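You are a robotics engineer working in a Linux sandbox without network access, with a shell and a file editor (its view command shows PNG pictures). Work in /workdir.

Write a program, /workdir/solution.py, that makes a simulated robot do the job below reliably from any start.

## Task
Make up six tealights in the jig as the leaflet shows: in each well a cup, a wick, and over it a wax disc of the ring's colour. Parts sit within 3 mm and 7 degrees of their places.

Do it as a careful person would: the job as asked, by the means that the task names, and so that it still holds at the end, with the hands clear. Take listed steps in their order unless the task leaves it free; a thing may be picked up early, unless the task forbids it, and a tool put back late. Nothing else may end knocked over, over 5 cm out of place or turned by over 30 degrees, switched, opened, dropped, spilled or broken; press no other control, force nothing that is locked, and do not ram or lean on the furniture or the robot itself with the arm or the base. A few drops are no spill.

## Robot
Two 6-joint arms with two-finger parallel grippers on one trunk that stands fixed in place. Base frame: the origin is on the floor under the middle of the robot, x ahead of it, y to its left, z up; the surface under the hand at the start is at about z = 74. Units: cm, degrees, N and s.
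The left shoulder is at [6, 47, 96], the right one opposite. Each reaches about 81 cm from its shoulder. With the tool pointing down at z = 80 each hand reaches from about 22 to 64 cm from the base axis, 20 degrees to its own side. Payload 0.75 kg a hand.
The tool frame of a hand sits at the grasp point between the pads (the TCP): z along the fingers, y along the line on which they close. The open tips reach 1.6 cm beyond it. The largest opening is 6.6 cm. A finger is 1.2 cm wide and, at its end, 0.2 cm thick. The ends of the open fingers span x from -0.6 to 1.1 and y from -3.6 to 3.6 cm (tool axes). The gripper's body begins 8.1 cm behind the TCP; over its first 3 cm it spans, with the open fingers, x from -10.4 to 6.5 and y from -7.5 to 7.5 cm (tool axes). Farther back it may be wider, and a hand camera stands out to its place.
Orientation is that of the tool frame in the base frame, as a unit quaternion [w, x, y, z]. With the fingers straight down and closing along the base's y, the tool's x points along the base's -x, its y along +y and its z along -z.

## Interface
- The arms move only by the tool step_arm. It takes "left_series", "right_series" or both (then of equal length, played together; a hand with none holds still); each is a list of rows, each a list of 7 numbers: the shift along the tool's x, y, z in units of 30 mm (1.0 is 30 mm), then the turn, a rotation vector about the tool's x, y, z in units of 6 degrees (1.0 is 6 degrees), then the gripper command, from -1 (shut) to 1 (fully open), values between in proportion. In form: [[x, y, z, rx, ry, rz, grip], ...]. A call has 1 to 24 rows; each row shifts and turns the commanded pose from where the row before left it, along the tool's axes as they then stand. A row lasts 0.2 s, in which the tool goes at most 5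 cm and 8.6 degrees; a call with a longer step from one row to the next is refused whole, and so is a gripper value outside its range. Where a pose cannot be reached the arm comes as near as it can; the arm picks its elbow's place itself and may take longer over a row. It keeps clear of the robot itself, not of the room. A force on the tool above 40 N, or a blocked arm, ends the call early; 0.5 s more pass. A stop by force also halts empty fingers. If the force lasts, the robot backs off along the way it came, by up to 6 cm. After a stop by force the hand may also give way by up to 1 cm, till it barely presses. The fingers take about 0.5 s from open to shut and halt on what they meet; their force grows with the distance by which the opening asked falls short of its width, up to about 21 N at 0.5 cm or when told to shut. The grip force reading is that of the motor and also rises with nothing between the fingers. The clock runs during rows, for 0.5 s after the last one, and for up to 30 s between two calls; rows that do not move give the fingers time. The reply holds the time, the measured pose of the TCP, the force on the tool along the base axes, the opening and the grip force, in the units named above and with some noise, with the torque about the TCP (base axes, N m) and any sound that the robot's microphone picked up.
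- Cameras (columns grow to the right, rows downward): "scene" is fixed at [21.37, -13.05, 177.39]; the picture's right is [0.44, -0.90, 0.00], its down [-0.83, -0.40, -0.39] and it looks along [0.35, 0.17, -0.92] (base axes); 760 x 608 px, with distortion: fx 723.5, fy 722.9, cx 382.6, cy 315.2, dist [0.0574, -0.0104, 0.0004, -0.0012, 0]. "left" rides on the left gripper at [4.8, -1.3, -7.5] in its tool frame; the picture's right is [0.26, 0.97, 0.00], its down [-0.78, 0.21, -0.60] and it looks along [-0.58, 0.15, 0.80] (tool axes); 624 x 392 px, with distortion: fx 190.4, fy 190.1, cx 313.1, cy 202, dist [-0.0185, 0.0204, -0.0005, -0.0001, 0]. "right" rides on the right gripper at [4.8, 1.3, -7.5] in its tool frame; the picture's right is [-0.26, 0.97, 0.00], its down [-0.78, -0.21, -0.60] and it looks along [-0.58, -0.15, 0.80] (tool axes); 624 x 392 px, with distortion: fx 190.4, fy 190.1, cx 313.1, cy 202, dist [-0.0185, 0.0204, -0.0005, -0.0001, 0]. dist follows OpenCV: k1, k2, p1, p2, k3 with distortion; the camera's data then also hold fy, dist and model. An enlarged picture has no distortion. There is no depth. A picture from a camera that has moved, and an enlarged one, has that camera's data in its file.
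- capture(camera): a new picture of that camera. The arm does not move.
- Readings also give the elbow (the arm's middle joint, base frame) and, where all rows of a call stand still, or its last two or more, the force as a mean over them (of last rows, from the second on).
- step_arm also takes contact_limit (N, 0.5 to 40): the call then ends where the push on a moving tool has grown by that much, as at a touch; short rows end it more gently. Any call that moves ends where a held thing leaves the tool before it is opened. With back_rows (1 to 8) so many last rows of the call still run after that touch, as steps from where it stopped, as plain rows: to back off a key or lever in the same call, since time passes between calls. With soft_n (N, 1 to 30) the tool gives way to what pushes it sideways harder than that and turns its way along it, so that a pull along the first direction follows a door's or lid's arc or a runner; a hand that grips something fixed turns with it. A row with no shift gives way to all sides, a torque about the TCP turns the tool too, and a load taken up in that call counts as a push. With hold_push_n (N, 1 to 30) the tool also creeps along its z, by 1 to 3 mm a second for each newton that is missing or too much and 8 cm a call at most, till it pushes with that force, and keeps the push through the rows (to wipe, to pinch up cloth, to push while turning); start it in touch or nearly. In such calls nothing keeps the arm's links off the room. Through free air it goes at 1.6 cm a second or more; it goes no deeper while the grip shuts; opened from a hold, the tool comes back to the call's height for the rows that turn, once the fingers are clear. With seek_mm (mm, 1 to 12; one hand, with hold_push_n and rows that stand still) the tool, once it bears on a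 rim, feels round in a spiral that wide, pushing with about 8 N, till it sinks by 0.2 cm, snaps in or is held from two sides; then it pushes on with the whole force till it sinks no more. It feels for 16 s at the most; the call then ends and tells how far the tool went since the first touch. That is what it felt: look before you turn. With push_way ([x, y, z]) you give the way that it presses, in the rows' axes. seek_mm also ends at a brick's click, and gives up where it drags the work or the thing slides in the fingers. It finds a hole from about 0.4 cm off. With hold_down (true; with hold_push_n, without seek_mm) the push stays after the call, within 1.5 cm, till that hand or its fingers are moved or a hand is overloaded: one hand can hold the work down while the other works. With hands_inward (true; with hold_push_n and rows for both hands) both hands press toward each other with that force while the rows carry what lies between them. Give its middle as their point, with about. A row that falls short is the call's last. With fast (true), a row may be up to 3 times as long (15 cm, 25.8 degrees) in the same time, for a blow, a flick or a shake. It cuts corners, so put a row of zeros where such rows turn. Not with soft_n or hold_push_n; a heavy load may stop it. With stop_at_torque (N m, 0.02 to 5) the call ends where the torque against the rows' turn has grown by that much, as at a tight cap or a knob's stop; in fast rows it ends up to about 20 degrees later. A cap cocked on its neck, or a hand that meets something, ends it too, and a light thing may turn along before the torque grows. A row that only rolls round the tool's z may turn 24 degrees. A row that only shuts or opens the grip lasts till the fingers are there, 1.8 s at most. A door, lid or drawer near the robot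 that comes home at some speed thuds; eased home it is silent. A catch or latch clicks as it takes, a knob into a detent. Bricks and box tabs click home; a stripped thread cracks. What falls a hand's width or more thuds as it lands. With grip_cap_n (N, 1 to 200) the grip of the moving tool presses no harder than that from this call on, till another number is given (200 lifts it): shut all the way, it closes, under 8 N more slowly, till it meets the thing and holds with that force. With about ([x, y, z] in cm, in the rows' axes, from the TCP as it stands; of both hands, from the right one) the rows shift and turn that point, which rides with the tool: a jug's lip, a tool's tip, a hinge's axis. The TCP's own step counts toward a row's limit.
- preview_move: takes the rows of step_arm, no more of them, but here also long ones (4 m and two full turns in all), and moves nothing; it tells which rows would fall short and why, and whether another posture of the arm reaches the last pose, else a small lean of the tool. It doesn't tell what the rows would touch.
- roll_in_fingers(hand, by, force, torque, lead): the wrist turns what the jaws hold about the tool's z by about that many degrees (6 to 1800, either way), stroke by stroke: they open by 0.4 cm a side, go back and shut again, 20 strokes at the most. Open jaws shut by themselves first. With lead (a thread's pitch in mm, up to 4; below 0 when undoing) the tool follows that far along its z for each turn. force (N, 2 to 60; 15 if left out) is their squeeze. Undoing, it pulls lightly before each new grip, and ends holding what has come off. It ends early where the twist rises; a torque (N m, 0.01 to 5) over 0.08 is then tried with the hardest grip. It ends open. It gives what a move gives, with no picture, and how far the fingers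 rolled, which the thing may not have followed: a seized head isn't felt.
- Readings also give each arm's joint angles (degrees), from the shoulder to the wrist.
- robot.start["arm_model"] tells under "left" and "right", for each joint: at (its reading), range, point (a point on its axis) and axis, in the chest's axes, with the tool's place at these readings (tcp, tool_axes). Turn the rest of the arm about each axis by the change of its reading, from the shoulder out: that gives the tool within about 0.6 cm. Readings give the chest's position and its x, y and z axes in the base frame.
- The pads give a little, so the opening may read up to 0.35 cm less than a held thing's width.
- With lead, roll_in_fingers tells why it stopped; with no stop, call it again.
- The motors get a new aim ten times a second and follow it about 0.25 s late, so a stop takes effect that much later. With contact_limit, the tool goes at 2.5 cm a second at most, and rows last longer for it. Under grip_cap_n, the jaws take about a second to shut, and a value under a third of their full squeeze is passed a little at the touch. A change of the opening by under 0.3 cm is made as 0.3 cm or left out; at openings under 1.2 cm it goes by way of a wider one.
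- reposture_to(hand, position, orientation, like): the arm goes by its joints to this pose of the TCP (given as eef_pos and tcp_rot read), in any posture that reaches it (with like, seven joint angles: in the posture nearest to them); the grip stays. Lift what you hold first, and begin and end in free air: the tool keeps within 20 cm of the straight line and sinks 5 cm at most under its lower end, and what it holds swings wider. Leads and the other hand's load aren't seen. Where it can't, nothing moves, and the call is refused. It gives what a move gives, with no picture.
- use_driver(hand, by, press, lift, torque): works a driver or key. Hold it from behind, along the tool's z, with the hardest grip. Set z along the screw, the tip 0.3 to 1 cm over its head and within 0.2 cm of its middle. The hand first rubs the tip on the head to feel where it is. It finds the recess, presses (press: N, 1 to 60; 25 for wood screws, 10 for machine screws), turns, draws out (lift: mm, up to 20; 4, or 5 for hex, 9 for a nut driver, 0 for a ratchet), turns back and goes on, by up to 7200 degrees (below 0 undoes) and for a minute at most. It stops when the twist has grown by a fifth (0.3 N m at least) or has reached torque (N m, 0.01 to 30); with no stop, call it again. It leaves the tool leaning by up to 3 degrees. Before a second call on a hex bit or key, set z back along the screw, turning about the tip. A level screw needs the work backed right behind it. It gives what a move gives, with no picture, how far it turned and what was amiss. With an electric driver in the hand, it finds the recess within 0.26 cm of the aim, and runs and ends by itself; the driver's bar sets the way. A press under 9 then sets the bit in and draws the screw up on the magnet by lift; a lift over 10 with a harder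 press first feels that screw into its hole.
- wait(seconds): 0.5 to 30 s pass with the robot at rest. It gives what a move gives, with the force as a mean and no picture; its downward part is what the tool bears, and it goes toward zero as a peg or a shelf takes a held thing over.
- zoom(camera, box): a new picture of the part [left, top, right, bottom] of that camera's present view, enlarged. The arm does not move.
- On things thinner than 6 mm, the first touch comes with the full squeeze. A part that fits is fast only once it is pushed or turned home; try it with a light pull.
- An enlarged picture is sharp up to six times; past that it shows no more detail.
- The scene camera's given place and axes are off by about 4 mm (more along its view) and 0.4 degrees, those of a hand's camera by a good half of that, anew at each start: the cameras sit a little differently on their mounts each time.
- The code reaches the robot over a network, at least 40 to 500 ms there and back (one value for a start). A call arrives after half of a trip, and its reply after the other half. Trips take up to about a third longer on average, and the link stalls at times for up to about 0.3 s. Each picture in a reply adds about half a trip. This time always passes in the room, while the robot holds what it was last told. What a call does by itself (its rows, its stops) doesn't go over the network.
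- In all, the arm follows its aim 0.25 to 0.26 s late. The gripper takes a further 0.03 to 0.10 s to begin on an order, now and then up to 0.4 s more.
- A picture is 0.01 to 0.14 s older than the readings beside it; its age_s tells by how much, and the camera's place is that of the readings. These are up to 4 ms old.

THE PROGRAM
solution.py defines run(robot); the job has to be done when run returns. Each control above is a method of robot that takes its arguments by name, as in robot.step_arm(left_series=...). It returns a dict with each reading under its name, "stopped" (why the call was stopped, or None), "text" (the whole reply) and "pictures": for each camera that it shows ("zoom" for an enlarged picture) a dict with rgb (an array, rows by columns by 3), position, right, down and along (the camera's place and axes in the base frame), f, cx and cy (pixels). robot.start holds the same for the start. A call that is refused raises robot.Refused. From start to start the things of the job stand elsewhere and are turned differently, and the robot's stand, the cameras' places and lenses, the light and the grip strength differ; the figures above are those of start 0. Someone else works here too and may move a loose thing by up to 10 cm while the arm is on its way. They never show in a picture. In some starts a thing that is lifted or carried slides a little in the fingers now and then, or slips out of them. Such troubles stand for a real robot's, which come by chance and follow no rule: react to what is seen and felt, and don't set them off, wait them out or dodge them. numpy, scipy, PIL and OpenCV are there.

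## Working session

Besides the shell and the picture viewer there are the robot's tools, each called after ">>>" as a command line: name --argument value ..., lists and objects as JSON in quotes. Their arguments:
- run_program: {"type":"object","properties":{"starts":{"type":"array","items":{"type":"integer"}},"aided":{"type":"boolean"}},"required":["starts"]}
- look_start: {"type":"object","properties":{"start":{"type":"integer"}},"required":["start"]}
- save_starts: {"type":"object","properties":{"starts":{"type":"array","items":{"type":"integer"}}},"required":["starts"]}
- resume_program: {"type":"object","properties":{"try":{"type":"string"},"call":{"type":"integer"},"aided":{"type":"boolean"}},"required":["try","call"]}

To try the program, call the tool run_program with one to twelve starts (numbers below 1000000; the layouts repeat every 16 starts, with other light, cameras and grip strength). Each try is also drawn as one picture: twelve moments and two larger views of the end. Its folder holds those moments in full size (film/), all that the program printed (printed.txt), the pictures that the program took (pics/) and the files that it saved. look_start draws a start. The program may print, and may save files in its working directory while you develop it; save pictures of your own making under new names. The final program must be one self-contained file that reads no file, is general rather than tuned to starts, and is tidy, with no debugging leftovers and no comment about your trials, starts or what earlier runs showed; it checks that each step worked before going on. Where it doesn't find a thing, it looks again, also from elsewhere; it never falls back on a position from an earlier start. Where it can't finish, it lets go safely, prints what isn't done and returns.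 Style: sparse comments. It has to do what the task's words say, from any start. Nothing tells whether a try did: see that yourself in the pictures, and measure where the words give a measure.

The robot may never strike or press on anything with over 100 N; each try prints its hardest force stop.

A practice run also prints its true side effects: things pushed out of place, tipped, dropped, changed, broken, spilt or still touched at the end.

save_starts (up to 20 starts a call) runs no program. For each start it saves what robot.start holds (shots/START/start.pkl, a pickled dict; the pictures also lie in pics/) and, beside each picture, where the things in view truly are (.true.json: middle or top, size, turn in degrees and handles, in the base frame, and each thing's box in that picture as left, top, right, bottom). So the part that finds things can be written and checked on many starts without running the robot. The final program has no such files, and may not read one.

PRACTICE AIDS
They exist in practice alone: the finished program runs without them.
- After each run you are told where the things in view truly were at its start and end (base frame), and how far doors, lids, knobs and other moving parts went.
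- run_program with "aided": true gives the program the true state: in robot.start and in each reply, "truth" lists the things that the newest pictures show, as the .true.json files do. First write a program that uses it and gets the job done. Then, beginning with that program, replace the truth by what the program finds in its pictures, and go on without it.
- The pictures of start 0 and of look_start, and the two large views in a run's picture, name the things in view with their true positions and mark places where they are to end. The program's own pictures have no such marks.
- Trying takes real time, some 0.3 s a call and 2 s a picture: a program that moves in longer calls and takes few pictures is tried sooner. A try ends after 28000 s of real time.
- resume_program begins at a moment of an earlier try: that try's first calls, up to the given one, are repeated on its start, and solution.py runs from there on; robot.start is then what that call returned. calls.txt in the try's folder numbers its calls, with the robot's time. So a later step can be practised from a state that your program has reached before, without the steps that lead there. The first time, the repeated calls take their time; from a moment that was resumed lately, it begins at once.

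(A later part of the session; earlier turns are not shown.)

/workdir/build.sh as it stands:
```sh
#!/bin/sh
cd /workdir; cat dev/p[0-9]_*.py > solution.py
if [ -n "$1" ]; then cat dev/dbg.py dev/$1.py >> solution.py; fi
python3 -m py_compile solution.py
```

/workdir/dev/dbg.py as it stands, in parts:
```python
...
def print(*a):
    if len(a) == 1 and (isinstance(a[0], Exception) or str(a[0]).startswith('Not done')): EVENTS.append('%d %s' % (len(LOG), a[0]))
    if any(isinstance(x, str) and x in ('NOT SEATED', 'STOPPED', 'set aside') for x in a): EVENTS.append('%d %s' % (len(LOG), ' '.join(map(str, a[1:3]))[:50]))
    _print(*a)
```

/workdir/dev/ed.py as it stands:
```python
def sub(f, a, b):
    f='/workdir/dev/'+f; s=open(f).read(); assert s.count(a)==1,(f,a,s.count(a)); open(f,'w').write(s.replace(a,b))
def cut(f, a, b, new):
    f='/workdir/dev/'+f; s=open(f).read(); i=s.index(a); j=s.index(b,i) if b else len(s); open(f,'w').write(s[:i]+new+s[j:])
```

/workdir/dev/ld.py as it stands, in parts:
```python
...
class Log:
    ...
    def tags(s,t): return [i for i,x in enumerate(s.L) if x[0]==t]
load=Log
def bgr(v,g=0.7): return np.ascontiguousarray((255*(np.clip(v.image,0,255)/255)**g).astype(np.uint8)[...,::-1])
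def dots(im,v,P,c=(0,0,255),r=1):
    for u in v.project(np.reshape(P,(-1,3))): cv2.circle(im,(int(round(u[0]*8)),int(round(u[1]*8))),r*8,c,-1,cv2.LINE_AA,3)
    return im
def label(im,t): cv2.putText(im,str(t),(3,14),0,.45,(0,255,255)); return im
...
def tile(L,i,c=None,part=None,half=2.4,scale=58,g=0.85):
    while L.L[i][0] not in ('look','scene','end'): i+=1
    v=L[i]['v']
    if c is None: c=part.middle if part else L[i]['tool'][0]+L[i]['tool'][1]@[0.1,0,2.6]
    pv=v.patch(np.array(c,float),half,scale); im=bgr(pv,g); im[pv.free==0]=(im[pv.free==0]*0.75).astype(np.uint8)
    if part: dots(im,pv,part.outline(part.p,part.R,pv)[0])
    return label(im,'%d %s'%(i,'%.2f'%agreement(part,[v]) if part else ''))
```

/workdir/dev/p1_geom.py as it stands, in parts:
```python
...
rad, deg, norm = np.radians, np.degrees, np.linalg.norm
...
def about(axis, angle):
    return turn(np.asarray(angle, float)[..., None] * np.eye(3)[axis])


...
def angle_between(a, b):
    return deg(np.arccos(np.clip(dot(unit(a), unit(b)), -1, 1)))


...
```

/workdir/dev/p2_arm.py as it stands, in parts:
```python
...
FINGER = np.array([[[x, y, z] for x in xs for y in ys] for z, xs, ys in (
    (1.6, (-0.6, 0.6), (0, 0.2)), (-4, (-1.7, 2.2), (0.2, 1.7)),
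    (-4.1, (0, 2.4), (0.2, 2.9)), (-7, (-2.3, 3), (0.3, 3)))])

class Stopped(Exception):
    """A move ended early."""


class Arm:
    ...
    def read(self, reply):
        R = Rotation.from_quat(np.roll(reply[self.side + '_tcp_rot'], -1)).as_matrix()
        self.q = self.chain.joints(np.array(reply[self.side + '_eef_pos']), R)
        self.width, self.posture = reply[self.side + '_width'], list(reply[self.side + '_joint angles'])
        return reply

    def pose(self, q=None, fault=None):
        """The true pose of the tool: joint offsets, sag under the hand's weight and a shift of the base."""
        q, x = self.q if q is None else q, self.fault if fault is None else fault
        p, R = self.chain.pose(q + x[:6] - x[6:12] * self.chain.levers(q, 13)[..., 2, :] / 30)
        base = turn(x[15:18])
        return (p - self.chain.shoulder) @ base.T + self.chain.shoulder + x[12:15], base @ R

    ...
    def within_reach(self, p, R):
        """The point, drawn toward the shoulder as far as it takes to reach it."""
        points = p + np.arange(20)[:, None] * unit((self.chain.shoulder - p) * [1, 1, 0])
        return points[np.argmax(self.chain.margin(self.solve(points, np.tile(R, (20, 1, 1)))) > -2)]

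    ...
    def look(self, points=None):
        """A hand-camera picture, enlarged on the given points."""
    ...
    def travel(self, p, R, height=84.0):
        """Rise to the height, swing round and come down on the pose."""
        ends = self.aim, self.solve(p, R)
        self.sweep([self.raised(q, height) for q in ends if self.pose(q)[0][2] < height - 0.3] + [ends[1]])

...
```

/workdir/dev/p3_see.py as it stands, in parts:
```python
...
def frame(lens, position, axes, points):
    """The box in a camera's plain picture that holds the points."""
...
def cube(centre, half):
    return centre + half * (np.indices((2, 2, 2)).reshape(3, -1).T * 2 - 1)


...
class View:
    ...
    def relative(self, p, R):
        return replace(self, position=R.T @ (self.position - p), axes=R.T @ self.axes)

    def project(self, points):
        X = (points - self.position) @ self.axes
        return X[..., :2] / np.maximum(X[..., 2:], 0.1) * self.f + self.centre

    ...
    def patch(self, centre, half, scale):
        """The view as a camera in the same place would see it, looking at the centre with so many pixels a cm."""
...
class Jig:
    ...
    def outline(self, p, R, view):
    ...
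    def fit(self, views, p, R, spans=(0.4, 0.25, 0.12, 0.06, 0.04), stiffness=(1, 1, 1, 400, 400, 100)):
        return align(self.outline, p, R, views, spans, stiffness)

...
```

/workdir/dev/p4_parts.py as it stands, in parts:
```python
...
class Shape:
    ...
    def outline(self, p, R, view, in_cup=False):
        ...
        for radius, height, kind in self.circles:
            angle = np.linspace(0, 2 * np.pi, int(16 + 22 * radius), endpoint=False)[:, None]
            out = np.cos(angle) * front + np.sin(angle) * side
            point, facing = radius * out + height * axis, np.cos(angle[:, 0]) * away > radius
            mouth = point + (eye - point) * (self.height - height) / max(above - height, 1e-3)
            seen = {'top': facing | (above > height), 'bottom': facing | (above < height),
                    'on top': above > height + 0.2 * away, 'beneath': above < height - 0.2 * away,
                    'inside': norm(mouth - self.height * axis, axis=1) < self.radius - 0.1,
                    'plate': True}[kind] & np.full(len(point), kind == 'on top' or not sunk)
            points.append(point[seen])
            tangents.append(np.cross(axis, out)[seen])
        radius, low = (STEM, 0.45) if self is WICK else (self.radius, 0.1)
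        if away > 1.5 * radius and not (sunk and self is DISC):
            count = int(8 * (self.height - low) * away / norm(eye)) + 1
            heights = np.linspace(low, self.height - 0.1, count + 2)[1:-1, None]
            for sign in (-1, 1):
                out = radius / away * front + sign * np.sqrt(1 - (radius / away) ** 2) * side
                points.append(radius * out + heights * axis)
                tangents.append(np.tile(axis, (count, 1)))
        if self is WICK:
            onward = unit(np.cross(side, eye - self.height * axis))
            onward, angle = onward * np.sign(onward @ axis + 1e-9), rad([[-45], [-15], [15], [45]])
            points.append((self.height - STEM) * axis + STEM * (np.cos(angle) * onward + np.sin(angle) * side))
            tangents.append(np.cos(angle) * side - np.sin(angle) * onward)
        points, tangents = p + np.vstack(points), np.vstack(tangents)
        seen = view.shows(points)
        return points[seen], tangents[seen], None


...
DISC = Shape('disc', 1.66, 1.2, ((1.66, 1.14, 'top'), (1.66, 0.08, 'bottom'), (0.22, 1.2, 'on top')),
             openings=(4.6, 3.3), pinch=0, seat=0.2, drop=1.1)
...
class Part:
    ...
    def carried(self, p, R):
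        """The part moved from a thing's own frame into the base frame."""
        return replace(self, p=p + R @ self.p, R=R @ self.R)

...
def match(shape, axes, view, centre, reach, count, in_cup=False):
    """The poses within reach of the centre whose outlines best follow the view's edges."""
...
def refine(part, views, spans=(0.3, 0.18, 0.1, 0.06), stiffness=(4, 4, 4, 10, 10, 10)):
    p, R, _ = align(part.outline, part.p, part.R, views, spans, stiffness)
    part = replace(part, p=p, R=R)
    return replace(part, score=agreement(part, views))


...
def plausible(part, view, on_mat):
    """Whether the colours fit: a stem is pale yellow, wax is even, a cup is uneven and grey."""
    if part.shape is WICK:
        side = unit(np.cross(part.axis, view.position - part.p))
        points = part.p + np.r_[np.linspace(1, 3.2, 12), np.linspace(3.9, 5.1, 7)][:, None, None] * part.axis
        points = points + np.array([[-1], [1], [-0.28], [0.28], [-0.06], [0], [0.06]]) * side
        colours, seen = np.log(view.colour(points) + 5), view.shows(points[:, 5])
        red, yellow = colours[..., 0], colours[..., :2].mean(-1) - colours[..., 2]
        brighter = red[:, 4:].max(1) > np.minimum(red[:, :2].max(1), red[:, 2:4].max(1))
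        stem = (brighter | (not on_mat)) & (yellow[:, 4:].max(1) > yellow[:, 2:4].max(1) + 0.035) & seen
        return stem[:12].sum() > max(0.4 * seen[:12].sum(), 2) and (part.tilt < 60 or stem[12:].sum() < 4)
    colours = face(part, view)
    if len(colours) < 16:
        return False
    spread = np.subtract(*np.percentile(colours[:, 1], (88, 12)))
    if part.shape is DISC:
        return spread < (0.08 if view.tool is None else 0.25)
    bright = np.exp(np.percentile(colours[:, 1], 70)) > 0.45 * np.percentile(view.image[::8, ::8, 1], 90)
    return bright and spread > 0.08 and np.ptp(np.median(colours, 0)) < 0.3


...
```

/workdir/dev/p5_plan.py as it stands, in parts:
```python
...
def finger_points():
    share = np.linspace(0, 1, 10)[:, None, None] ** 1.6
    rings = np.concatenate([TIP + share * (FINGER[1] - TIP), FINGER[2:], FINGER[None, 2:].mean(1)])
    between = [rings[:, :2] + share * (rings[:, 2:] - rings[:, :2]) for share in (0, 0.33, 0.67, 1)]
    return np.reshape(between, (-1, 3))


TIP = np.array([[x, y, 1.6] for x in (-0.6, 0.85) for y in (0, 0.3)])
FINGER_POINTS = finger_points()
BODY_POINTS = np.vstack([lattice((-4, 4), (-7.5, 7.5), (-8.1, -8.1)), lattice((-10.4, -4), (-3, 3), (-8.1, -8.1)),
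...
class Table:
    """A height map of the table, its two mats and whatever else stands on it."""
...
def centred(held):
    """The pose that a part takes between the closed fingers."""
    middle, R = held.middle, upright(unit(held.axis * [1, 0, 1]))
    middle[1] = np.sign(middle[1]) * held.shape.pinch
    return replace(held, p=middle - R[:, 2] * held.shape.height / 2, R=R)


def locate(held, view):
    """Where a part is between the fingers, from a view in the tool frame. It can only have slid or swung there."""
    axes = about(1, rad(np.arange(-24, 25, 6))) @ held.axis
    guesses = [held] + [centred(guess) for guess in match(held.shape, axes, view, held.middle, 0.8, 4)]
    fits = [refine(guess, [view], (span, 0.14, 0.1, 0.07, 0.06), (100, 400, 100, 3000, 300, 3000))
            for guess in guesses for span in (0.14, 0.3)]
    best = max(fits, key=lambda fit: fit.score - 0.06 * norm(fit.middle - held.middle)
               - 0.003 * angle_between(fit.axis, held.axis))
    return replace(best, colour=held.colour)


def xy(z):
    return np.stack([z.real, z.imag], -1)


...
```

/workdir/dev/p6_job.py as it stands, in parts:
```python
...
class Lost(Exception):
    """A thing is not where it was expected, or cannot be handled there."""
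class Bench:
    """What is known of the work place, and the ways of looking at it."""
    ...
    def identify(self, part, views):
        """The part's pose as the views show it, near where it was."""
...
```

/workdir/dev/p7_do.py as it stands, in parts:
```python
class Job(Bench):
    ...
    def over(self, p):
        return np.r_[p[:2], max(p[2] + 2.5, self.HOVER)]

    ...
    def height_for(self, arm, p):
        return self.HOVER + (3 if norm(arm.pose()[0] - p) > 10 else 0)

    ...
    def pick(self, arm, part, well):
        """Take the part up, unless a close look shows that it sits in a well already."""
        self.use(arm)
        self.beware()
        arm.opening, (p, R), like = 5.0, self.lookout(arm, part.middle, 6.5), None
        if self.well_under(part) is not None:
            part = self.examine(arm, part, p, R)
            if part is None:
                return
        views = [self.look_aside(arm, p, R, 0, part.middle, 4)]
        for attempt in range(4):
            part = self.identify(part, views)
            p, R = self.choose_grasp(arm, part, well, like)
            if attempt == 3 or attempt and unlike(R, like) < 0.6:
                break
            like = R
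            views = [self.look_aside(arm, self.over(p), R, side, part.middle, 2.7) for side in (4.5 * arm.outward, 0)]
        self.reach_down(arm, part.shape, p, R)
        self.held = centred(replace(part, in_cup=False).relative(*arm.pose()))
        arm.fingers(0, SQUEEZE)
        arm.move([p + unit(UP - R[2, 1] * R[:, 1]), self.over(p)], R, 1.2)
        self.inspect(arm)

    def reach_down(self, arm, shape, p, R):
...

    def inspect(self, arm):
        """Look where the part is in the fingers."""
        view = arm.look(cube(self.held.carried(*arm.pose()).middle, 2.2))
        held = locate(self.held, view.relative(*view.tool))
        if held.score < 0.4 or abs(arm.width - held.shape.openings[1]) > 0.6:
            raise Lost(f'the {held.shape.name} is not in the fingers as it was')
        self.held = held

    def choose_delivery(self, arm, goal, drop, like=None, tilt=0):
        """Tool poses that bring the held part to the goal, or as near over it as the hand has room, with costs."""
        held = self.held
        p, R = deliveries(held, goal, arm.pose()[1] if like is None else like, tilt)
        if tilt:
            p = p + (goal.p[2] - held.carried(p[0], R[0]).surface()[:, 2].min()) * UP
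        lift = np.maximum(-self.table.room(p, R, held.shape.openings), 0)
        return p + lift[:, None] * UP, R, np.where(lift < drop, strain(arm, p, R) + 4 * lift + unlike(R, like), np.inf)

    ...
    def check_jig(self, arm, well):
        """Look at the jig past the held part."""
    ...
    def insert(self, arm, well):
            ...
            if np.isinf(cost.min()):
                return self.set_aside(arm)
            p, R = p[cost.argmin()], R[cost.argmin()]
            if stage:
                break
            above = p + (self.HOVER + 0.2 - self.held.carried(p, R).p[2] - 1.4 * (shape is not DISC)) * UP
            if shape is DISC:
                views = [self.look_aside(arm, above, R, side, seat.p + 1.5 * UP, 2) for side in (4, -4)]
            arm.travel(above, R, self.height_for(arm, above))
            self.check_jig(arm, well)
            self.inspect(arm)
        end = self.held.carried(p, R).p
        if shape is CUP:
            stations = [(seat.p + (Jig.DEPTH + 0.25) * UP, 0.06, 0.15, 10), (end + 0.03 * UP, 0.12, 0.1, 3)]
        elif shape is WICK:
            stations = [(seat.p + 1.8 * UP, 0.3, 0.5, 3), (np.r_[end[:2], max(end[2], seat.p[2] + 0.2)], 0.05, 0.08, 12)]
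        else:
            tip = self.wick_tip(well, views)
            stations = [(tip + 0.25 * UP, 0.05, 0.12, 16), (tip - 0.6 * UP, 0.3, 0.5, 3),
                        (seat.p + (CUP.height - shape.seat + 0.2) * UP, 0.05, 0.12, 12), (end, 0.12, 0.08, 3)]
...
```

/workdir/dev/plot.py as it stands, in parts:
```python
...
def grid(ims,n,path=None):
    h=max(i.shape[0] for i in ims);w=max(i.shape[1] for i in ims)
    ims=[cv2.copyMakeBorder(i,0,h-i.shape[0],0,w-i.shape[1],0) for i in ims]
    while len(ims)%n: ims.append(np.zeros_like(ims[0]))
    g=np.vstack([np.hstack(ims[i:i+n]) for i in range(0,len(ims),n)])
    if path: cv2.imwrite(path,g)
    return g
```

View /workdir/pics/a.png

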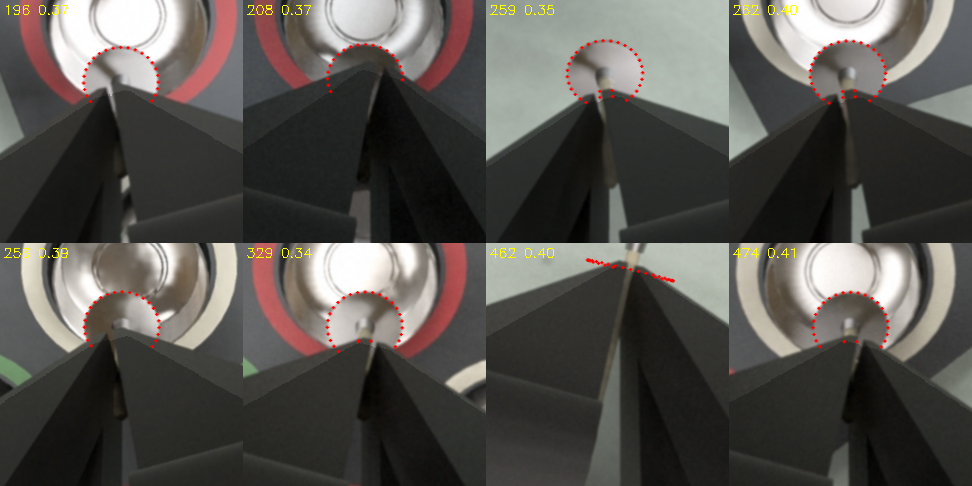

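```bash
cd /workdir && cat > /tmp/t2.py <<'EOF'
exec(open('/workdir/dev/ld.py').read())
ims=[]
for run,i in (('024_start0',196),('024_start0',259),('024_start3',462),('024_start3',424),('024_start3',307),('024_start0',276)):
    L=load(run); v=L[i]['v']; pv=v.patch(v.tool[0]+v.tool[1]@[0.5,0,2.0],2.6,60); im=bgr(pv,0.55)
    cs,_=cv2.findContours(1-pv.free,cv2.RETR_LIST,cv2.CHAIN_APPROX_NONE); cv2.drawContours(im,cs,-1,(0,255,0),1)
    d=L[i+1]
    if 'prior' in d:
        r=locate(d['prior'].relative(*v.tool),v.relative(*v.tool)).carried(*v.tool); dots(im,pv,r.outline(r.p,r.R,pv)[0]); print(i,d['prior'].relative(*v.tool),r.relative(*v.tool),L[i]['width'])
    ims.append(label(im,i))
grid(ims,3,'/workdir/pics/a.png')
EOF
python3 /tmp/t2.py
```

```text
196 <wick [0.02 0.01 3.59] t180@165 s0.88> <wick [0.04 0.01 3.6 ] t180@158 s0.37> 0.1
259 <wick [0.38 0.   3.57] t173@180 s0.70> <wick [0.36 0.   3.57] t173@180 s0.35> 0.14
462 <wick [1.34 0.   2.12] t113@-180 s0.71> <wick [ 0.66 -0.    1.82] t113@-180 s0.40> 0.14
424 <wick [-1.67  0.    1.19] t75@-0 s0.63> <wick [-1.44 -0.01  1.53] t81@-0 s0.58> 0.09
307 <wick [1.52 0.   1.68] t98@180 s0.69> <wick [1.6  0.   1.99] t109@180 s0.68> 0.12
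276 <cdisc [-0.08  0.03  2.03] t179@152 s0.45> <cdisc [-0.07  0.04  2.04] t177@167 s0.58> 3.39
```

View /workdir/pics/a.png

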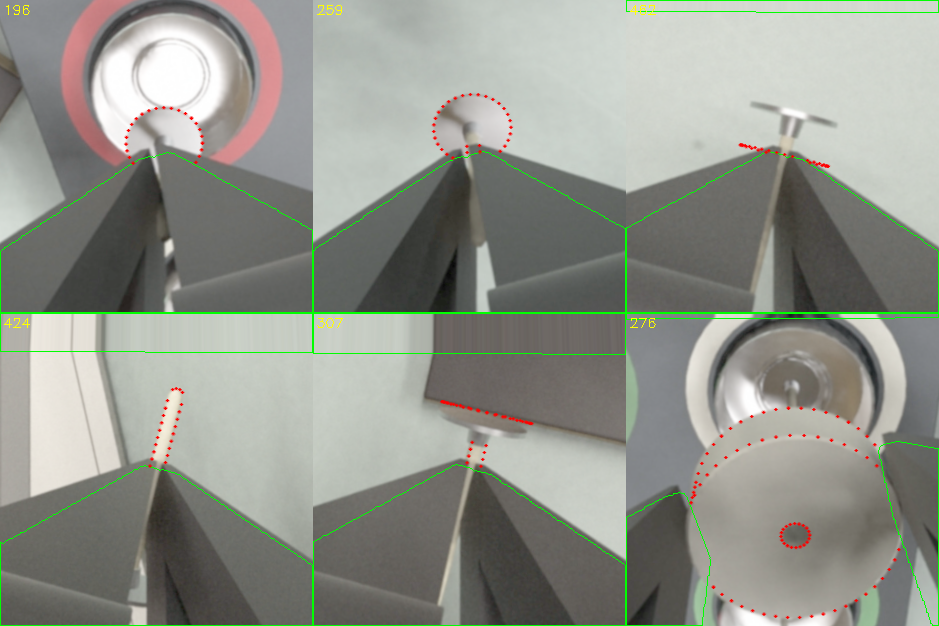

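```bash
cd /workdir && cat > /tmp/t2.py <<'EOF'
exec(open('/workdir/dev/ld.py').read())
from scipy.optimize import minimize
items=[]
for run,i in (('024_start0',259),('024_start3',462),('024_start3',424),('024_start0',271),('024_start0',286)):
    L=load(run); v=L[i]['v']; w=L[i]['width']; vt=v.relative(*v.tool); vt=replace(vt,free=np.pad(np.ones(np.subtract(v.free.shape,6),np.uint8),3))
    items.append((vt.patch(np.array([0.5,0,1.6]),2.8,40),w,i))
def mask(pv,w,F):
    m=np.zeros(pv.free.shape,np.uint8)
    for side in (-1,1):
        for piece in (F[:2],F[1:]):
            uv=pv.project((piece.reshape(-1,3)+[0,w/2,0])*[1,side,1]); cv2.fillConvexPoly(m,cv2.convexHull((np.clip(uv,-3000,3000)*8).astype(np.int32)),255,cv2.LINE_AA,3)
    return m/255.
def mk(x):
    F=FINGER.copy(); F[0,2:,0]=x[0]; F[0,1::2,1]=x[1]; F[1,2:,0]=x[2]; F[1,3,1]=x[3]; return F
def cost(x):
    c=0
    for pv,w,i in items[:3]:
        dark=pv.image.mean(-1)<0.45*np.percentile(pv.image.mean(-1),90); m=mask(pv,w,mk(x)); sel=np.ones_like(m); sel[:60]=0; sel[:,:30]=0; sel[150:]=0; sel[:,100:125]*=0.3
        c+=(abs(dark-m)*sel*pv.free).sum()
    return c
r=minimize(cost,[0.75,0.2,2.6,1.5],method='Nelder-Mead',options=dict(xatol=.01,fatol=1)); print(r.x,r.fun,cost([.6,.2,2.2,1.7]))
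ims=[]
for pv,w,i in items:
    im=bgr(pv,0.55); cs,_=cv2.findContours((mask(pv,w,mk(r.x))>.5).astype(np.uint8),cv2.RETR_LIST,cv2.CHAIN_APPROX_NONE); cv2.drawContours(im,cs,-1,(0,255,0),1); ims.append(label(im,i))
grid(ims,5,'/workdir/pics/a.png')
EOF
python3 /tmp/t2.py
```

```text
[0.75 0.26 1.81 2.83] 615.1376470588235 5421.123529411765
```

View /workdir/pics/a.png

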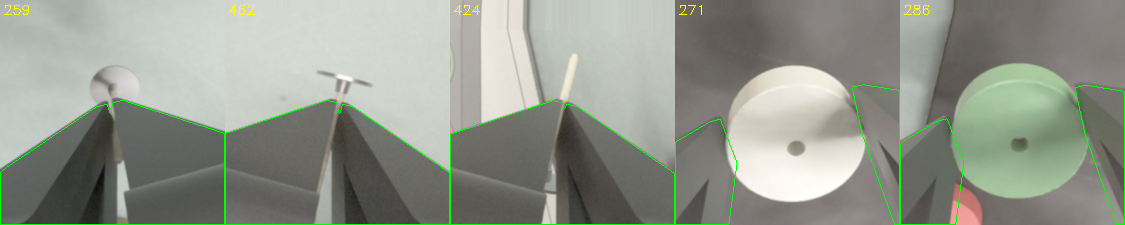

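```bash
cd /workdir && python3 - <<'EOF'
exec(open('/workdir/dev/ed.py').read())
cut('p2_arm.py',"    (1.6, (-0.6, 0.6), (0, 0.2))","\n\n\nclass Stopped","""    (1.6, (-0.6, 0.75), (0, 0.25)), (-4, (-1.7, 1.9), (0.2, 2.8)), (-7, (-2.3, 3), (0.3, 3)))])""")
sub('p5_plan.py',"""    rings = np.concatenate([TIP + share * (FINGER[1] - TIP), FINGER[2:], FINGER[None, 2:].mean(1)])""",
"""    rings = np.concatenate([TIP + share * (FINGER[1] - TIP), np.linspace(FINGER[1], FINGER[2], 3)[1:]])""")
sub('p5_plan.py',"TIP = np.array([[x, y, 1.6] for x in (-0.6, 0.85) for y in (0, 0.3)])\n","TIP = FINGER[0]\n")
cut('p5_plan.py',"def locate(","def xy(",'''def locate(held, views):
    """Where a part is between the fingers, from views in the tool frame. It can only have slid or swung there."""
    axes = about(1, rad(np.arange(-24, 25, 6))) @ held.axis
    guesses = [held] + [centred(guess) for view in views for guess in match(held.shape, axes, view, held.middle, 0.8, 3)]
    fits = [refine(guess, views, (span, 0.14, 0.1, 0.07, 0.06), (100, 400, 100, 3000, 300, 3000))
            for guess in guesses for span in (0.14, 0.3)]
    best = max(fits, key=lambda fit: fit.score - 0.08 * norm(fit.middle - held.middle)
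               - 0.004 * angle_between(fit.axis, held.axis))
    return replace(best, colour=held.colour)


''')
cut('p7_do.py',"    def inspect(","    def choose_delivery(",'''    def inspect(self, arm, p, R):
        """Go to the pose, and see where the part is in the fingers against two backgrounds."""
        views = []
        for point in (arm.within_reach(p + 1.6 * (R[:, 0] + arm.outward * R[:, 1]) * [1, 1, 0], R), p):
            arm.travel(point, R, self.height_for(arm, point))
            view = arm.look(cube(self.held.carried(*arm.pose()).middle, 2.2))
            views.append(view.relative(*view.tool))
        held = locate(self.held, views)
        if held.score < 0.27 or abs(arm.width - held.shape.openings[1]) > 0.6:
            raise Lost(f'the {held.shape.name} is not in the fingers as it was')
        self.held = held

''')
sub('p7_do.py',"""self.over(p)], R, 1.2)
        self.inspect(arm)
""","""self.over(p)], R, 1.2)
        self.inspect(arm, self.over(p), R)
""")
sub('p7_do.py',"""            arm.travel(above, R, self.height_for(arm, above))
            self.check_jig(arm, well)
            self.inspect(arm)
""","""            self.inspect(arm, above, R)
            self.check_jig(arm, well)
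""")
EOF
./build.sh; cat > /tmp/t3.py <<'EOF'
exec(open('/workdir/dev/ld.py').read())
def bench(L):
    b=Bench.__new__(Bench); s=L[L.tags('survey')[0]]; t=L[L.tags('table')[0]]
    b.jig=Jig(); b.jig.p,b.jig.R=s['jig']; b.jig.p=np.array([33,0,Jig.TOP]); b.stacks=[{} for _ in range(6)]; b.doubted=[]
    T=Table.__new__(Table); T.jig=b.jig; T.floor=t['floor'].astype(float); T.fixed=t['fixed'].astype(float); T.sure=cv2.erode(T.floor,np.ones((5,5))); b.table=T
    return b
if __name__=='__main__':
  for run in ('024_start0','024_start3'):
    L=load(run); b=bench(L); looks=L.tags('look')
    for i in L.tags('ident'):
        d=L[i]
        if d['part'].p[0]<43 and abs(d['part'].p[1])<12 or d['n']<2: continue
        prev=[k for k in looks if k<i]
        k1=prev[-1]; first=[k for k in L.tags('ident') if k<=i and L[k]['n']==1][-1]; k0=first-1
        views=[L[k0]['v'],L[k1]['v']]
        t=time.time()
        try: r=b.identify(d['prior'],views)
        except Lost as e: r=e
        print(run[-1],i,d['part'],'->',r,'%.1fs'%(time.time()-t))
EOF
python3 /tmp/t3.py | cut -c1-130
```

```text
0 77 <cup [49.41 43.13 74.87] t2@-140 s0.71> -> <cup [49.38 43.12 74.91] t0@-125 s0.72> 0.4s
0 89 <cup [46.88 27.21 74.95] t1@-165 s0.71> -> <cup [46.87 27.2  74.96] t0@-155 s0.71> 0.4s
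0 101 <cup [55.77 46.02 74.65] t19@91 s0.60> -> <cup [55.76 46.02 74.65] t19@91 s0.59> 0.4s
0 113 <cup [56.26 28.15 74.95] t0@121 s0.72> -> <cup [56.26 28.15 74.96] t0@97 s0.73> 0.4s
0 125 <cup [67.4  40.25 74.69] t23@2 s0.67> -> <cup [67.41 40.25 74.69] t23@2 s0.67> 0.4s
0 130 <cup [32.47 21.18 73.96] t1@-111 s0.75> -> <cup [32.46 21.12 74.01] t0@-112 s0.68> 0.3s
0 134 <cup [32.5  21.14 73.95] t2@-47 s0.72> -> <cup [32.52 21.13 73.9 ] t0@-30 s0.70> 0.4s
0 146 <cup [67.26 28.58 74.81] t26@1 s0.67> -> <cup [67.26 28.58 74.81] t26@1 s0.67> 0.4s
0 150 <cup [32.58 21.73 73.94] t1@-122 s0.73> -> <cup [32.56 21.61 74.02] t0@-91 s0.67> 0.3s
0 156 <cup [32.57 21.66 74.03] t2@-34 s0.73> -> <cup [32.6  21.65 73.98] t0@-18 s0.72> 0.4s
0 168 <wick [51.19 28.73 74.87] t0@179 s0.77> -> <wick [51.19 28.73 74.87] t0@-146 s0.77> 0.6s
0 180 <wick [58.88 35.05 74.86] t0@154 s0.77> -> <wick [58.88 35.05 74.86] t0@122 s0.78> 0.6s
0 192 <wick [ 52.18 -15.19  74.88] t0@-116 s0.75> -> <wick [ 52.18 -15.2   74.89] t0@-100 s0.75> 0.6s
0 204 <wick [61.69 30.57 74.99] t0@-166 s0.76> -> <wick [61.69 30.57 74.98] t0@-95 s0.77> 0.6s
0 216 <wick [56.25 -8.84 74.91] t0@89 s0.75> -> <wick [56.25 -8.83 74.91] t0@119 s0.75> 0.6s
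0 220 <wick [ 31.95 -16.69  74.03] t0@-87 s0.72> -> <wick [ 31.95 -16.69  74.04] t0@-39 s0.71> 0.6s
0 226 <wick [ 31.95 -16.66  73.99] t1@-102 s0.69> -> <wick [ 31.95 -16.66  74.  ] t0@-72 s0.70> 0.6s
0 238 <wick [ 58.68 -11.95  74.86] t0@-122 s0.78> -> <wick [ 58.68 -11.95  74.87] t0@-93 s0.78> 0.6s
0 242 <wick [ 31.9  -16.52  73.97] t0@-66 s0.72> -> <wick [ 31.89 -16.57  74.07] t0@-49 s0.69> 0.6s
0 248 <wick [ 31.91 -16.51  73.99] t1@-108 s0.68> -> <wick [ 31.91 -16.51  73.99] t0@-73 s0.69> 0.6s
0 252 <wick [ 31.69 -16.54  73.96] t0@47 s0.69> -> <wick [ 31.69 -16.52  73.91] t2@-83 s0.45> 0.6s
0 258 <wick [ 31.67 -16.54  74.  ] t0@-110 s0.70> -> <wick [ 31.67 -16.54  74.  ] t0@-77 s0.68> 0.6s
0 270 <cdisc [ 47.74 -19.44  75.05] t6@-96 s0.89> -> <cdisc [ 47.72 -19.58  75.13] t0@-131 s0.89> 0.4s
0 285 <gdisc [ 52.89 -26.28  75.11] t2@-99 s0.91> -> <gdisc [ 52.88 -26.33  75.12] t0@-92 s0.91> 0.4s
0 300 <rdisc [ 60.13 -26.75  75.04] t2@-104 s0.89> -> <rdisc [ 60.12 -26.79  75.04] t0@-153 s0.89> 0.4s
0 315 <gdisc [51.54 -7.76 75.12] t2@-99 s0.83> -> <gdisc [51.52 -7.81 75.15] t0@-124 s0.82> 0.4s
0 330 <rdisc [ 68.04 -26.45  74.72] t23@2 s0.85> -> <rdisc [ 68.03 -26.45  74.73] t23@1 s0.85> 0.4s
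0 335 <rdisc [ 31.97 -16.52  73.95] t4@-117 s0.83> -> no disc there 0.3s
0 339 <rdisc [ 31.95 -16.39  74.17] t10@-103 s0.89> -> <rdisc [ 31.9  -16.59  74.24] t0@-96 s0.89> 0.4s
0 370 <rdisc [32.7  21.1  74.19] t1@-170 s0.84> -> <rdisc [32.58 21.05 74.43] t0@-157 s0.84> 0.3s
0 447 <wick [ 41.54 -29.73  74.58] t85@3 s0.61> -> <wick [ 41.47 -29.45  74.67] t83@-1 s0.62> 0.6s
0 475 <wick [ 41.52 -29.7   74.42] t89@4 s0.62> -> <wick [ 41.47 -29.51  74.78] t84@-1 s0.65> 0.6s
0 500 <wick [ 41.55 -29.72  74.62] t85@3 s0.63> -> <wick [ 41.47 -29.45  74.74] t83@-1 s0.64> 0.6s
0 528 <wick [ 41.56 -29.74  74.59] t85@3 s0.64> -> <wick [ 41.35 -29.75  74.84] t101@2 s0.51> 0.6s
0 556 <wick [ 41.56 -29.77  74.69] t83@3 s0.63> -> no wick there 0.6s
3 73 <cup [46.08 30.7  74.87] t2@-175 s0.70> -> <cup [46.06 30.7  74.89] t0@17 s0.71> 0.4s
3 97 <cup [56.   31.93 74.89] t1@-173 s0.71> -> <cup [55.98 31.92 74.91] t0@-159 s0.72> 0.4s
3 123 <cup [47.32 27.96 74.88] t1@154 s0.70> -> <cup [47.31 27.96 74.89] t0@39 s0.70> 0.4s
3 135 <cup [50.33 13.15 74.9 ] t1@141 s0.71> -> <cup [50.32 13.15 74.91] t0@95 s0.70> 0.4s
3 147 <cup [67.03 27.68 74.87] t1@153 s0.63> -> <cup [67.   27.69 74.9 ] t0@147 s0.63> 0.4s
3 151 <cup [33.01 14.26 73.92] t3@20 s0.63> -> <cup [33.16 14.21 73.71] t0@57 s0.64> 0.3s
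3 157 <cup [33.05 14.23 73.68] t2@-118 s0.66> -> <cup [33.04 14.22 73.7 ] t0@-74 s0.65> 0.4s
3 161 <cup [32.58 15.06 73.8 ] t2@17 s0.62> -> <cup [32.62 15.07 73.74] t0@36 s0.49> 0.4s
3 167 <cup [32.63 15.01 73.64] t2@-118 s0.68> -> <cup [32.62 14.98 73.65] t0@105 s0.68> 0.4s
3 179 <cup [62.27 12.29 74.69] t22@-90 s0.66> -> <cup [62.27 12.28 74.69] t22@-90 s0.66> 0.4s
3 183 <cup [32.81 14.64 73.89] t1@-14 s0.73> -> <cup [32.82 14.65 73.94] t0@20 s0.72> 0.3s
3 189 <cup [32.8  14.64 73.99] t2@-51 s0.76> -> <cup [32.81 14.64 73.98] t0@-32 s0.74> 0.4s
3 194 <cup [32.89 14.87 73.93] t1@-20 s0.67> -> <cup [32.81 14.74 74.15] t0@-118 s0.56> 0.4s
3 198 <cup [32.92 14.87 73.92] t2@-68 s0.70> -> <cup [32.92 14.86 73.91] t0@-42 s0.68> 0.4s
3 203 <cup [32.74 14.95 73.94] t2@-16 s0.68> -> <cup [32.85 14.93 73.78] t0@32 s0.65> 0.4s
3 207 <cup [32.74 14.98 73.96] t2@-56 s0.74> -> <cup [32.76 14.96 73.93] t0@-12 s0.72> 0.4s
3 240 <wick [60.43 33.9  74.85] t0@169 s0.76> -> <wick [60.42 33.9  74.86] t0@175 s0.76> 0.6s
3 252 <wick [ 59.77 -29.01  74.8 ] t0@-148 s0.77> -> <wick [ 59.76 -29.01  74.81] t0@-138 s0.77> 0.7s
3 264 <wick [ 66.05 -39.51  74.88] t1@-167 s0.75> -> <wick [ 66.04 -39.52  74.89] t0@-177 s0.75> 0.6s
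3 276 <wick [66.03 35.12 74.87] t110@86 s0.72> -> <wick [65.96 34.89 75.4 ] t118@85 s0.64> 0.6s
3 278 <wick [66.   35.24 75.  ] t106@87 s0.69> -> <wick [66.06 34.8  74.9 ] t101@89 s0.67> 0.6s
3 306 <wick [65.9  35.21 74.93] t105@86 s0.69> -> <wick [65.92 34.79 74.77] t101@87 s0.64> 0.6s
3 311 <wick [32.76 14.48 73.94] t1@52 s0.79> -> <wick [32.77 14.61 74.01] t0@56 s0.78> 0.6s
3 315 <wick [32.85 14.54 74.1 ] t1@121 s0.68> -> <wick [32.85 14.55 74.11] t0@101 s0.70> 0.6s
3 319 <wick [32.72 15.11 74.02] t1@101 s0.59> -> no wick there 0.6s
3 325 <wick [32.73 15.14 74.02] t1@118 s0.67> -> <wick [32.72 15.14 74.03] t0@139 s0.71> 0.6s
3 337 <wick [ 68.38 -28.8   74.87] t1@-128 s0.68> -> <wick [ 68.39 -28.8   74.87] t0@-112 s0.68> 0.6s
3 349 <wick [67.06 12.24 74.72] t102@-90 s0.67> -> <wick [67.08 12.23 74.71] t101@-91 s0.66> 0.6s
3 351 <wick [67.03 12.32 74.92] t100@-90 s0.67> -> <wick [67.09 12.24 74.75] t101@-91 s0.65> 0.6s
3 423 <wick [68.87 11.76 74.73] t100@-118 s0.63> -> <wick [68.85 11.76 74.76] t101@-118 s0.62> 0.6s
3 428 <wick [33.98 14.33 74.49] t40@42 s0.51> -> <wick [33.34 14.66 74.75] t85@12 s0.71> 0.6s
3 432 <wick [33.67 14.42 74.78] t103@11 s0.68> -> <wick [33.63 14.4  74.7 ] t87@13 s0.69> 0.6s
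3 434 <wick [33.61 14.41 74.74] t98@11 s0.70> -> <wick [33.63 14.42 74.78] t101@11 s0.67> 0.6s
3 436 <wick [33.61 14.42 74.79] t98@12 s0.72> -> <wick [33.64 14.44 74.81] t101@11 s0.65> 0.6s
3 461 <wick [33.56 14.45 74.65] t100@11 s0.71> -> <wick [33.56 14.45 74.64] t101@11 s0.71> 0.6s
3 466 <wick [32.97 14.84 73.94] t1@49 s0.79> -> <wick [32.99 15.07 74.04] t0@102 s0.47> 0.7s
3 470 <wick [33.06 14.88 74.04] t3@91 s0.66> -> <wick [33.06 14.89 74.06] t0@83 s0.70> 0.7s
3 482 <cdisc [ 48.74 -28.3   74.99] t9@-105 s0.87> -> <cdisc [ 48.68 -28.47  75.06] t0@-149 s0.87> 0.4s
3 497 <rdisc [ 49.07 -21.38  75.06] t4@-110 s0.88> -> <rdisc [ 49.04 -21.47  75.11] t0@-90 s0.87> 0.4s
3 501 <rdisc [ 34.38 -16.96  74.03] t6@-119 s0.83> -> <rdisc [ 34.3  -17.16  74.31] t0@55 s0.87> 0.3s
3 507 <rdisc [ 34.37 -16.86  74.06] t11@-104 s0.88> -> <rdisc [ 34.29 -17.08  74.19] t0@-4 s0.89> 0.4s
3 543 <gdisc [ 55.65 -31.29  74.96] t11@-132 s0.89> -> <gdisc [ 55.46 -31.49  75.12] t0@-123 s0.88> 0.4s
3 615 <gdisc [ 34.55 -16.96  74.14] t2@-151 s0.76> -> <gdisc [ 34.55 -17.    74.21] t0@-39 s0.75> 0.4s
3 621 <gdisc [ 34.65 -16.79  74.09] t10@-109 s0.84> -> <gdisc [ 34.56 -17.    74.25] t0@20 s0.83> 0.4s
3 632 <gdisc [ 34.26 -16.8   74.09] t5@-115 s0.76> -> <gdisc [ 34.57 -17.03  74.26] t0@15 s0.54> 0.4s
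3 641 <gdisc [ 34.28 -16.71  74.07] t10@-105 s0.83> -> <gdisc [ 34.21 -16.94  74.15] t0@56 s0.83> 0.4s
3 650 <gdisc [ 34.48 -16.91  74.05] t6@-96 s0.72> -> <gdisc [ 34.46 -17.07  74.3 ] t0@-5 s0.57> 0.4s
3 656 <gdisc [ 34.5  -16.81  74.11] t11@-107 s0.83> -> <gdisc [ 34.43 -17.04  74.16] t0@47 s0.82> 0.4s
3 711 <rdisc [ 34.6  -16.78  74.13] t2@-153 s0.85> -> <rdisc [ 34.56 -16.89  74.29] t0@118 s0.85> 0.3s
3 758 <wick [ 43.12 -25.45  75.28] t105@-91 s0.60> -> <wick [ 43.09 -25.54  75.68] t117@-90 s0.62> 0.6s
3 760 <wick [ 42.88 -31.11  75.28] t95@87 s0.60> -> <wick [ 42.89 -31.    75.21] t61@90 s0.57> 0.6s
3 762 <wick [ 43.11 -25.51  75.64] t117@-91 s0.63> -> <wick [ 43.13 -25.42  75.55] t101@-92 s0.56> 0.6s
```

```bash
cd /workdir && cat > /tmp/t4.py <<'EOF'
__name__='x'
exec(open('/tmp/t3.py').read())
ims=[]
for run,i in (('024_start0',285),('024_start3',507),('024_start3',278),('024_start3',306)):
    L=load(run); b=bench(L); looks=L.tags('look'); d=L[i]
    k1=[k for k in looks if k<i][-1]; k0=[k for k in L.tags('ident') if k<=i and L[k]['n']==1][-1]-1
    r=b.identify(d['prior'],[L[k0]['v'],L[k1]['v']])
    ims+=[tile(L,k,part=r,half=2.3,scale=60) for k in (k0,k1)]
grid(ims,4,'/workdir/pics/a.png')
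EOF
python3 /tmp/t4.py
```

```text
(no output)
```

View /workdir/pics/a.png

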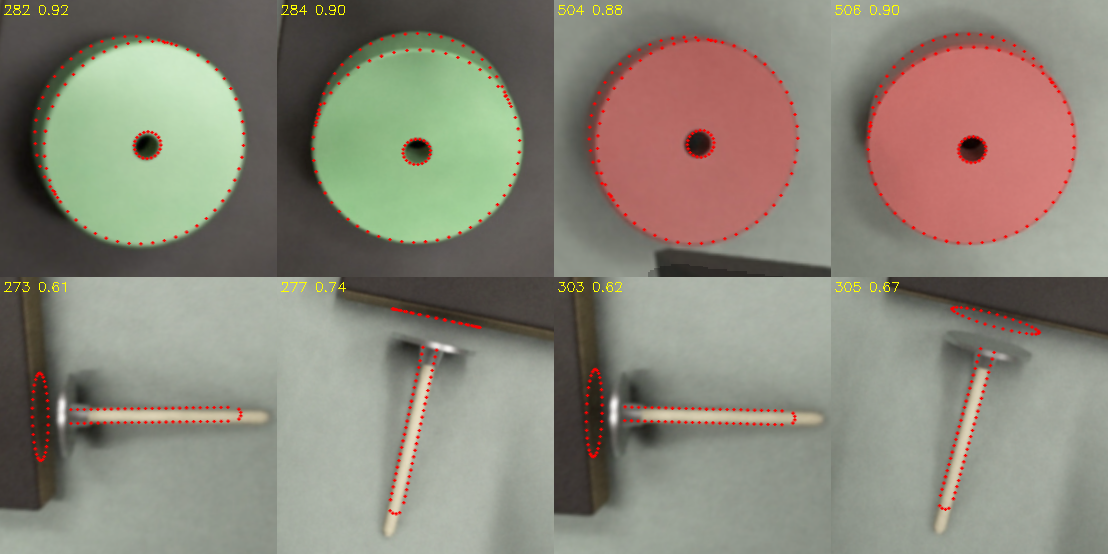

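```bash
cd /workdir && python3 - <<'EOF'
exec(open('/workdir/dev/ed.py').read())
sub('p4_parts.py',"np.linspace(3.9, 5.1, 7)]","3.6, 3.72, 3.85, 4.2, 4.6]")
sub('p4_parts.py',"stem[12:].sum() < 4","stem[12:].sum() < 2")
sub('p4_parts.py',"rad([[-45], [-15], [15], [45]])","np.linspace([-1], [1], 4 + int(8 * away / norm(eye)))")
sub('p4_parts.py',"'plate': True}","'plate': facing | (abs(above) > 0.25 * away)}")
EOF
cat > /tmp/t5.py <<'EOF'
__name__='x'
exec(open('/tmp/t3.py').read())
def pair(L,i):
    looks=L.tags('look'); k1=[k for k in looks if k<i][-1]; k0=[k for k in L.tags('ident') if k<=i and L[k]['n']==1][-1]-1
    return k0,k1
Ls={r:load('024_start%d'%r) for r in (0,3)}; B={r:bench(Ls[r]) for r in Ls}
D=[(0,270,74.9),(0,285,74.9),(0,300,74.9),(0,315,74.9),(0,339,74),(3,482,74.9),(3,497,74.9),(3,507,74),(3,543,74.9),(3,621,74),(3,656,74)]
V=[[Ls[r][k]['v'] for k in pair(Ls[r],i)] for r,i,z in D]
for rt,ht,rb,hb in ((1.66,1.14,1.66,.08),(1.68,1.14,1.68,.08),(1.70,1.14,1.70,.08),(1.72,1.14,1.72,.08),(1.70,1.2,1.70,0),(1.70,1.2,1.68,0),(1.68,1.2,1.68,0),(1.68,1.2,1.70,0.05)):
    DISC.circles=((rt,ht,'top'),(rb,hb,'bottom'),(0.22,1.2,'on top')); o=[]
    for (r,i,z),vs in zip(D,V):
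        p=Ls[r][i]['part']; p=replace(p,R=np.eye(3),p=np.r_[(p.p+1.2*p.axis)[:2],z])
        f=refine(p,vs,(0.15,0.1,0.06,0.06),(4,4,4,1e6,1e6,10)); g=refine(f,vs,(0.1,0.06,0.06),(4,4,4,10,10,10)); s=refine(f,vs[1:],(0.1,0.06,0.06,0.06),(4,4,4,1e6,1e6,10))
        o.append((f.p[2]-z,f.score,g.tilt,s.p[2]-z))
    print(rt,ht,rb,hb,'z,score,freetilt,z1view',np.mean(o,0).round(3),np.std(o,0))
ims=[]
for i in (276,278,306,349,351,423,432,434,436,461):
    L=Ls[3]; ks=pair(L,i); r=B[3].identify(L[i]['prior'],[L[k]['v'] for k in ks]); print(i,r); ims.append(tile(L,ks[1],part=r,half=2.3,scale=48))
grid(ims,5,'/workdir/pics/a.png')
EOF
python3 /tmp/t5.py
```

```text
1.66 1.14 1.66 0.08 z,score,freetilt,z1view [0.2  0.87 1.94 0.35] [0.04 0.03 0.82 0.1 ]
1.68 1.14 1.68 0.08 z,score,freetilt,z1view [0.15 0.89 1.15 0.22] [0.03 0.03 0.88 0.09]
1.7 1.14 1.7 0.08 z,score,freetilt,z1view [0.07 0.9  0.89 0.12] [0.03 0.03 0.78 0.04]
1.72 1.14 1.72 0.08 z,score,freetilt,z1view [-0.01  0.89  0.96 -0.01] [0.04 0.03 0.64 0.03]
1.7 1.2 1.7 0 z,score,freetilt,z1view [0.01 0.9  0.87 0.02] [0.04 0.03 0.36 0.04]
1.7 1.2 1.68 0 z,score,freetilt,z1view [0.02 0.9  1.02 0.04] [0.03 0.03 0.65 0.05]
1.68 1.2 1.68 0 z,score,freetilt,z1view [0.1  0.89 1.36 0.15] [0.03 0.03 0.64 0.05]
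1.68 1.2 1.7 0.05 z,score,freetilt,z1view [0.08 0.89 1.4  0.12] [0.03 0.03 0.6  0.05]
276 <wick [66.05 35.18 74.75] t101@87 s0.68>
278 <wick [66.04 35.18 74.77] t101@87 s0.69>
306 <wick [65.96 35.25 74.6 ] t101@87 s0.68>
349 <wick [67.09 12.23 74.71] t101@-91 s0.66>
351 <wick [67.17 12.15 74.59] t101@-91 s0.66>
423 <wick [68.85 11.76 74.75] t101@-118 s0.64>
432 <wick [33.6  14.41 74.77] t101@11 s0.64>
434 <wick [33.59 14.41 74.81] t101@11 s0.64>
436 <wick [33.58 14.43 74.87] t101@11 s0.65>
461 <wick [33.55 14.45 74.67] t101@11 s0.69>
```

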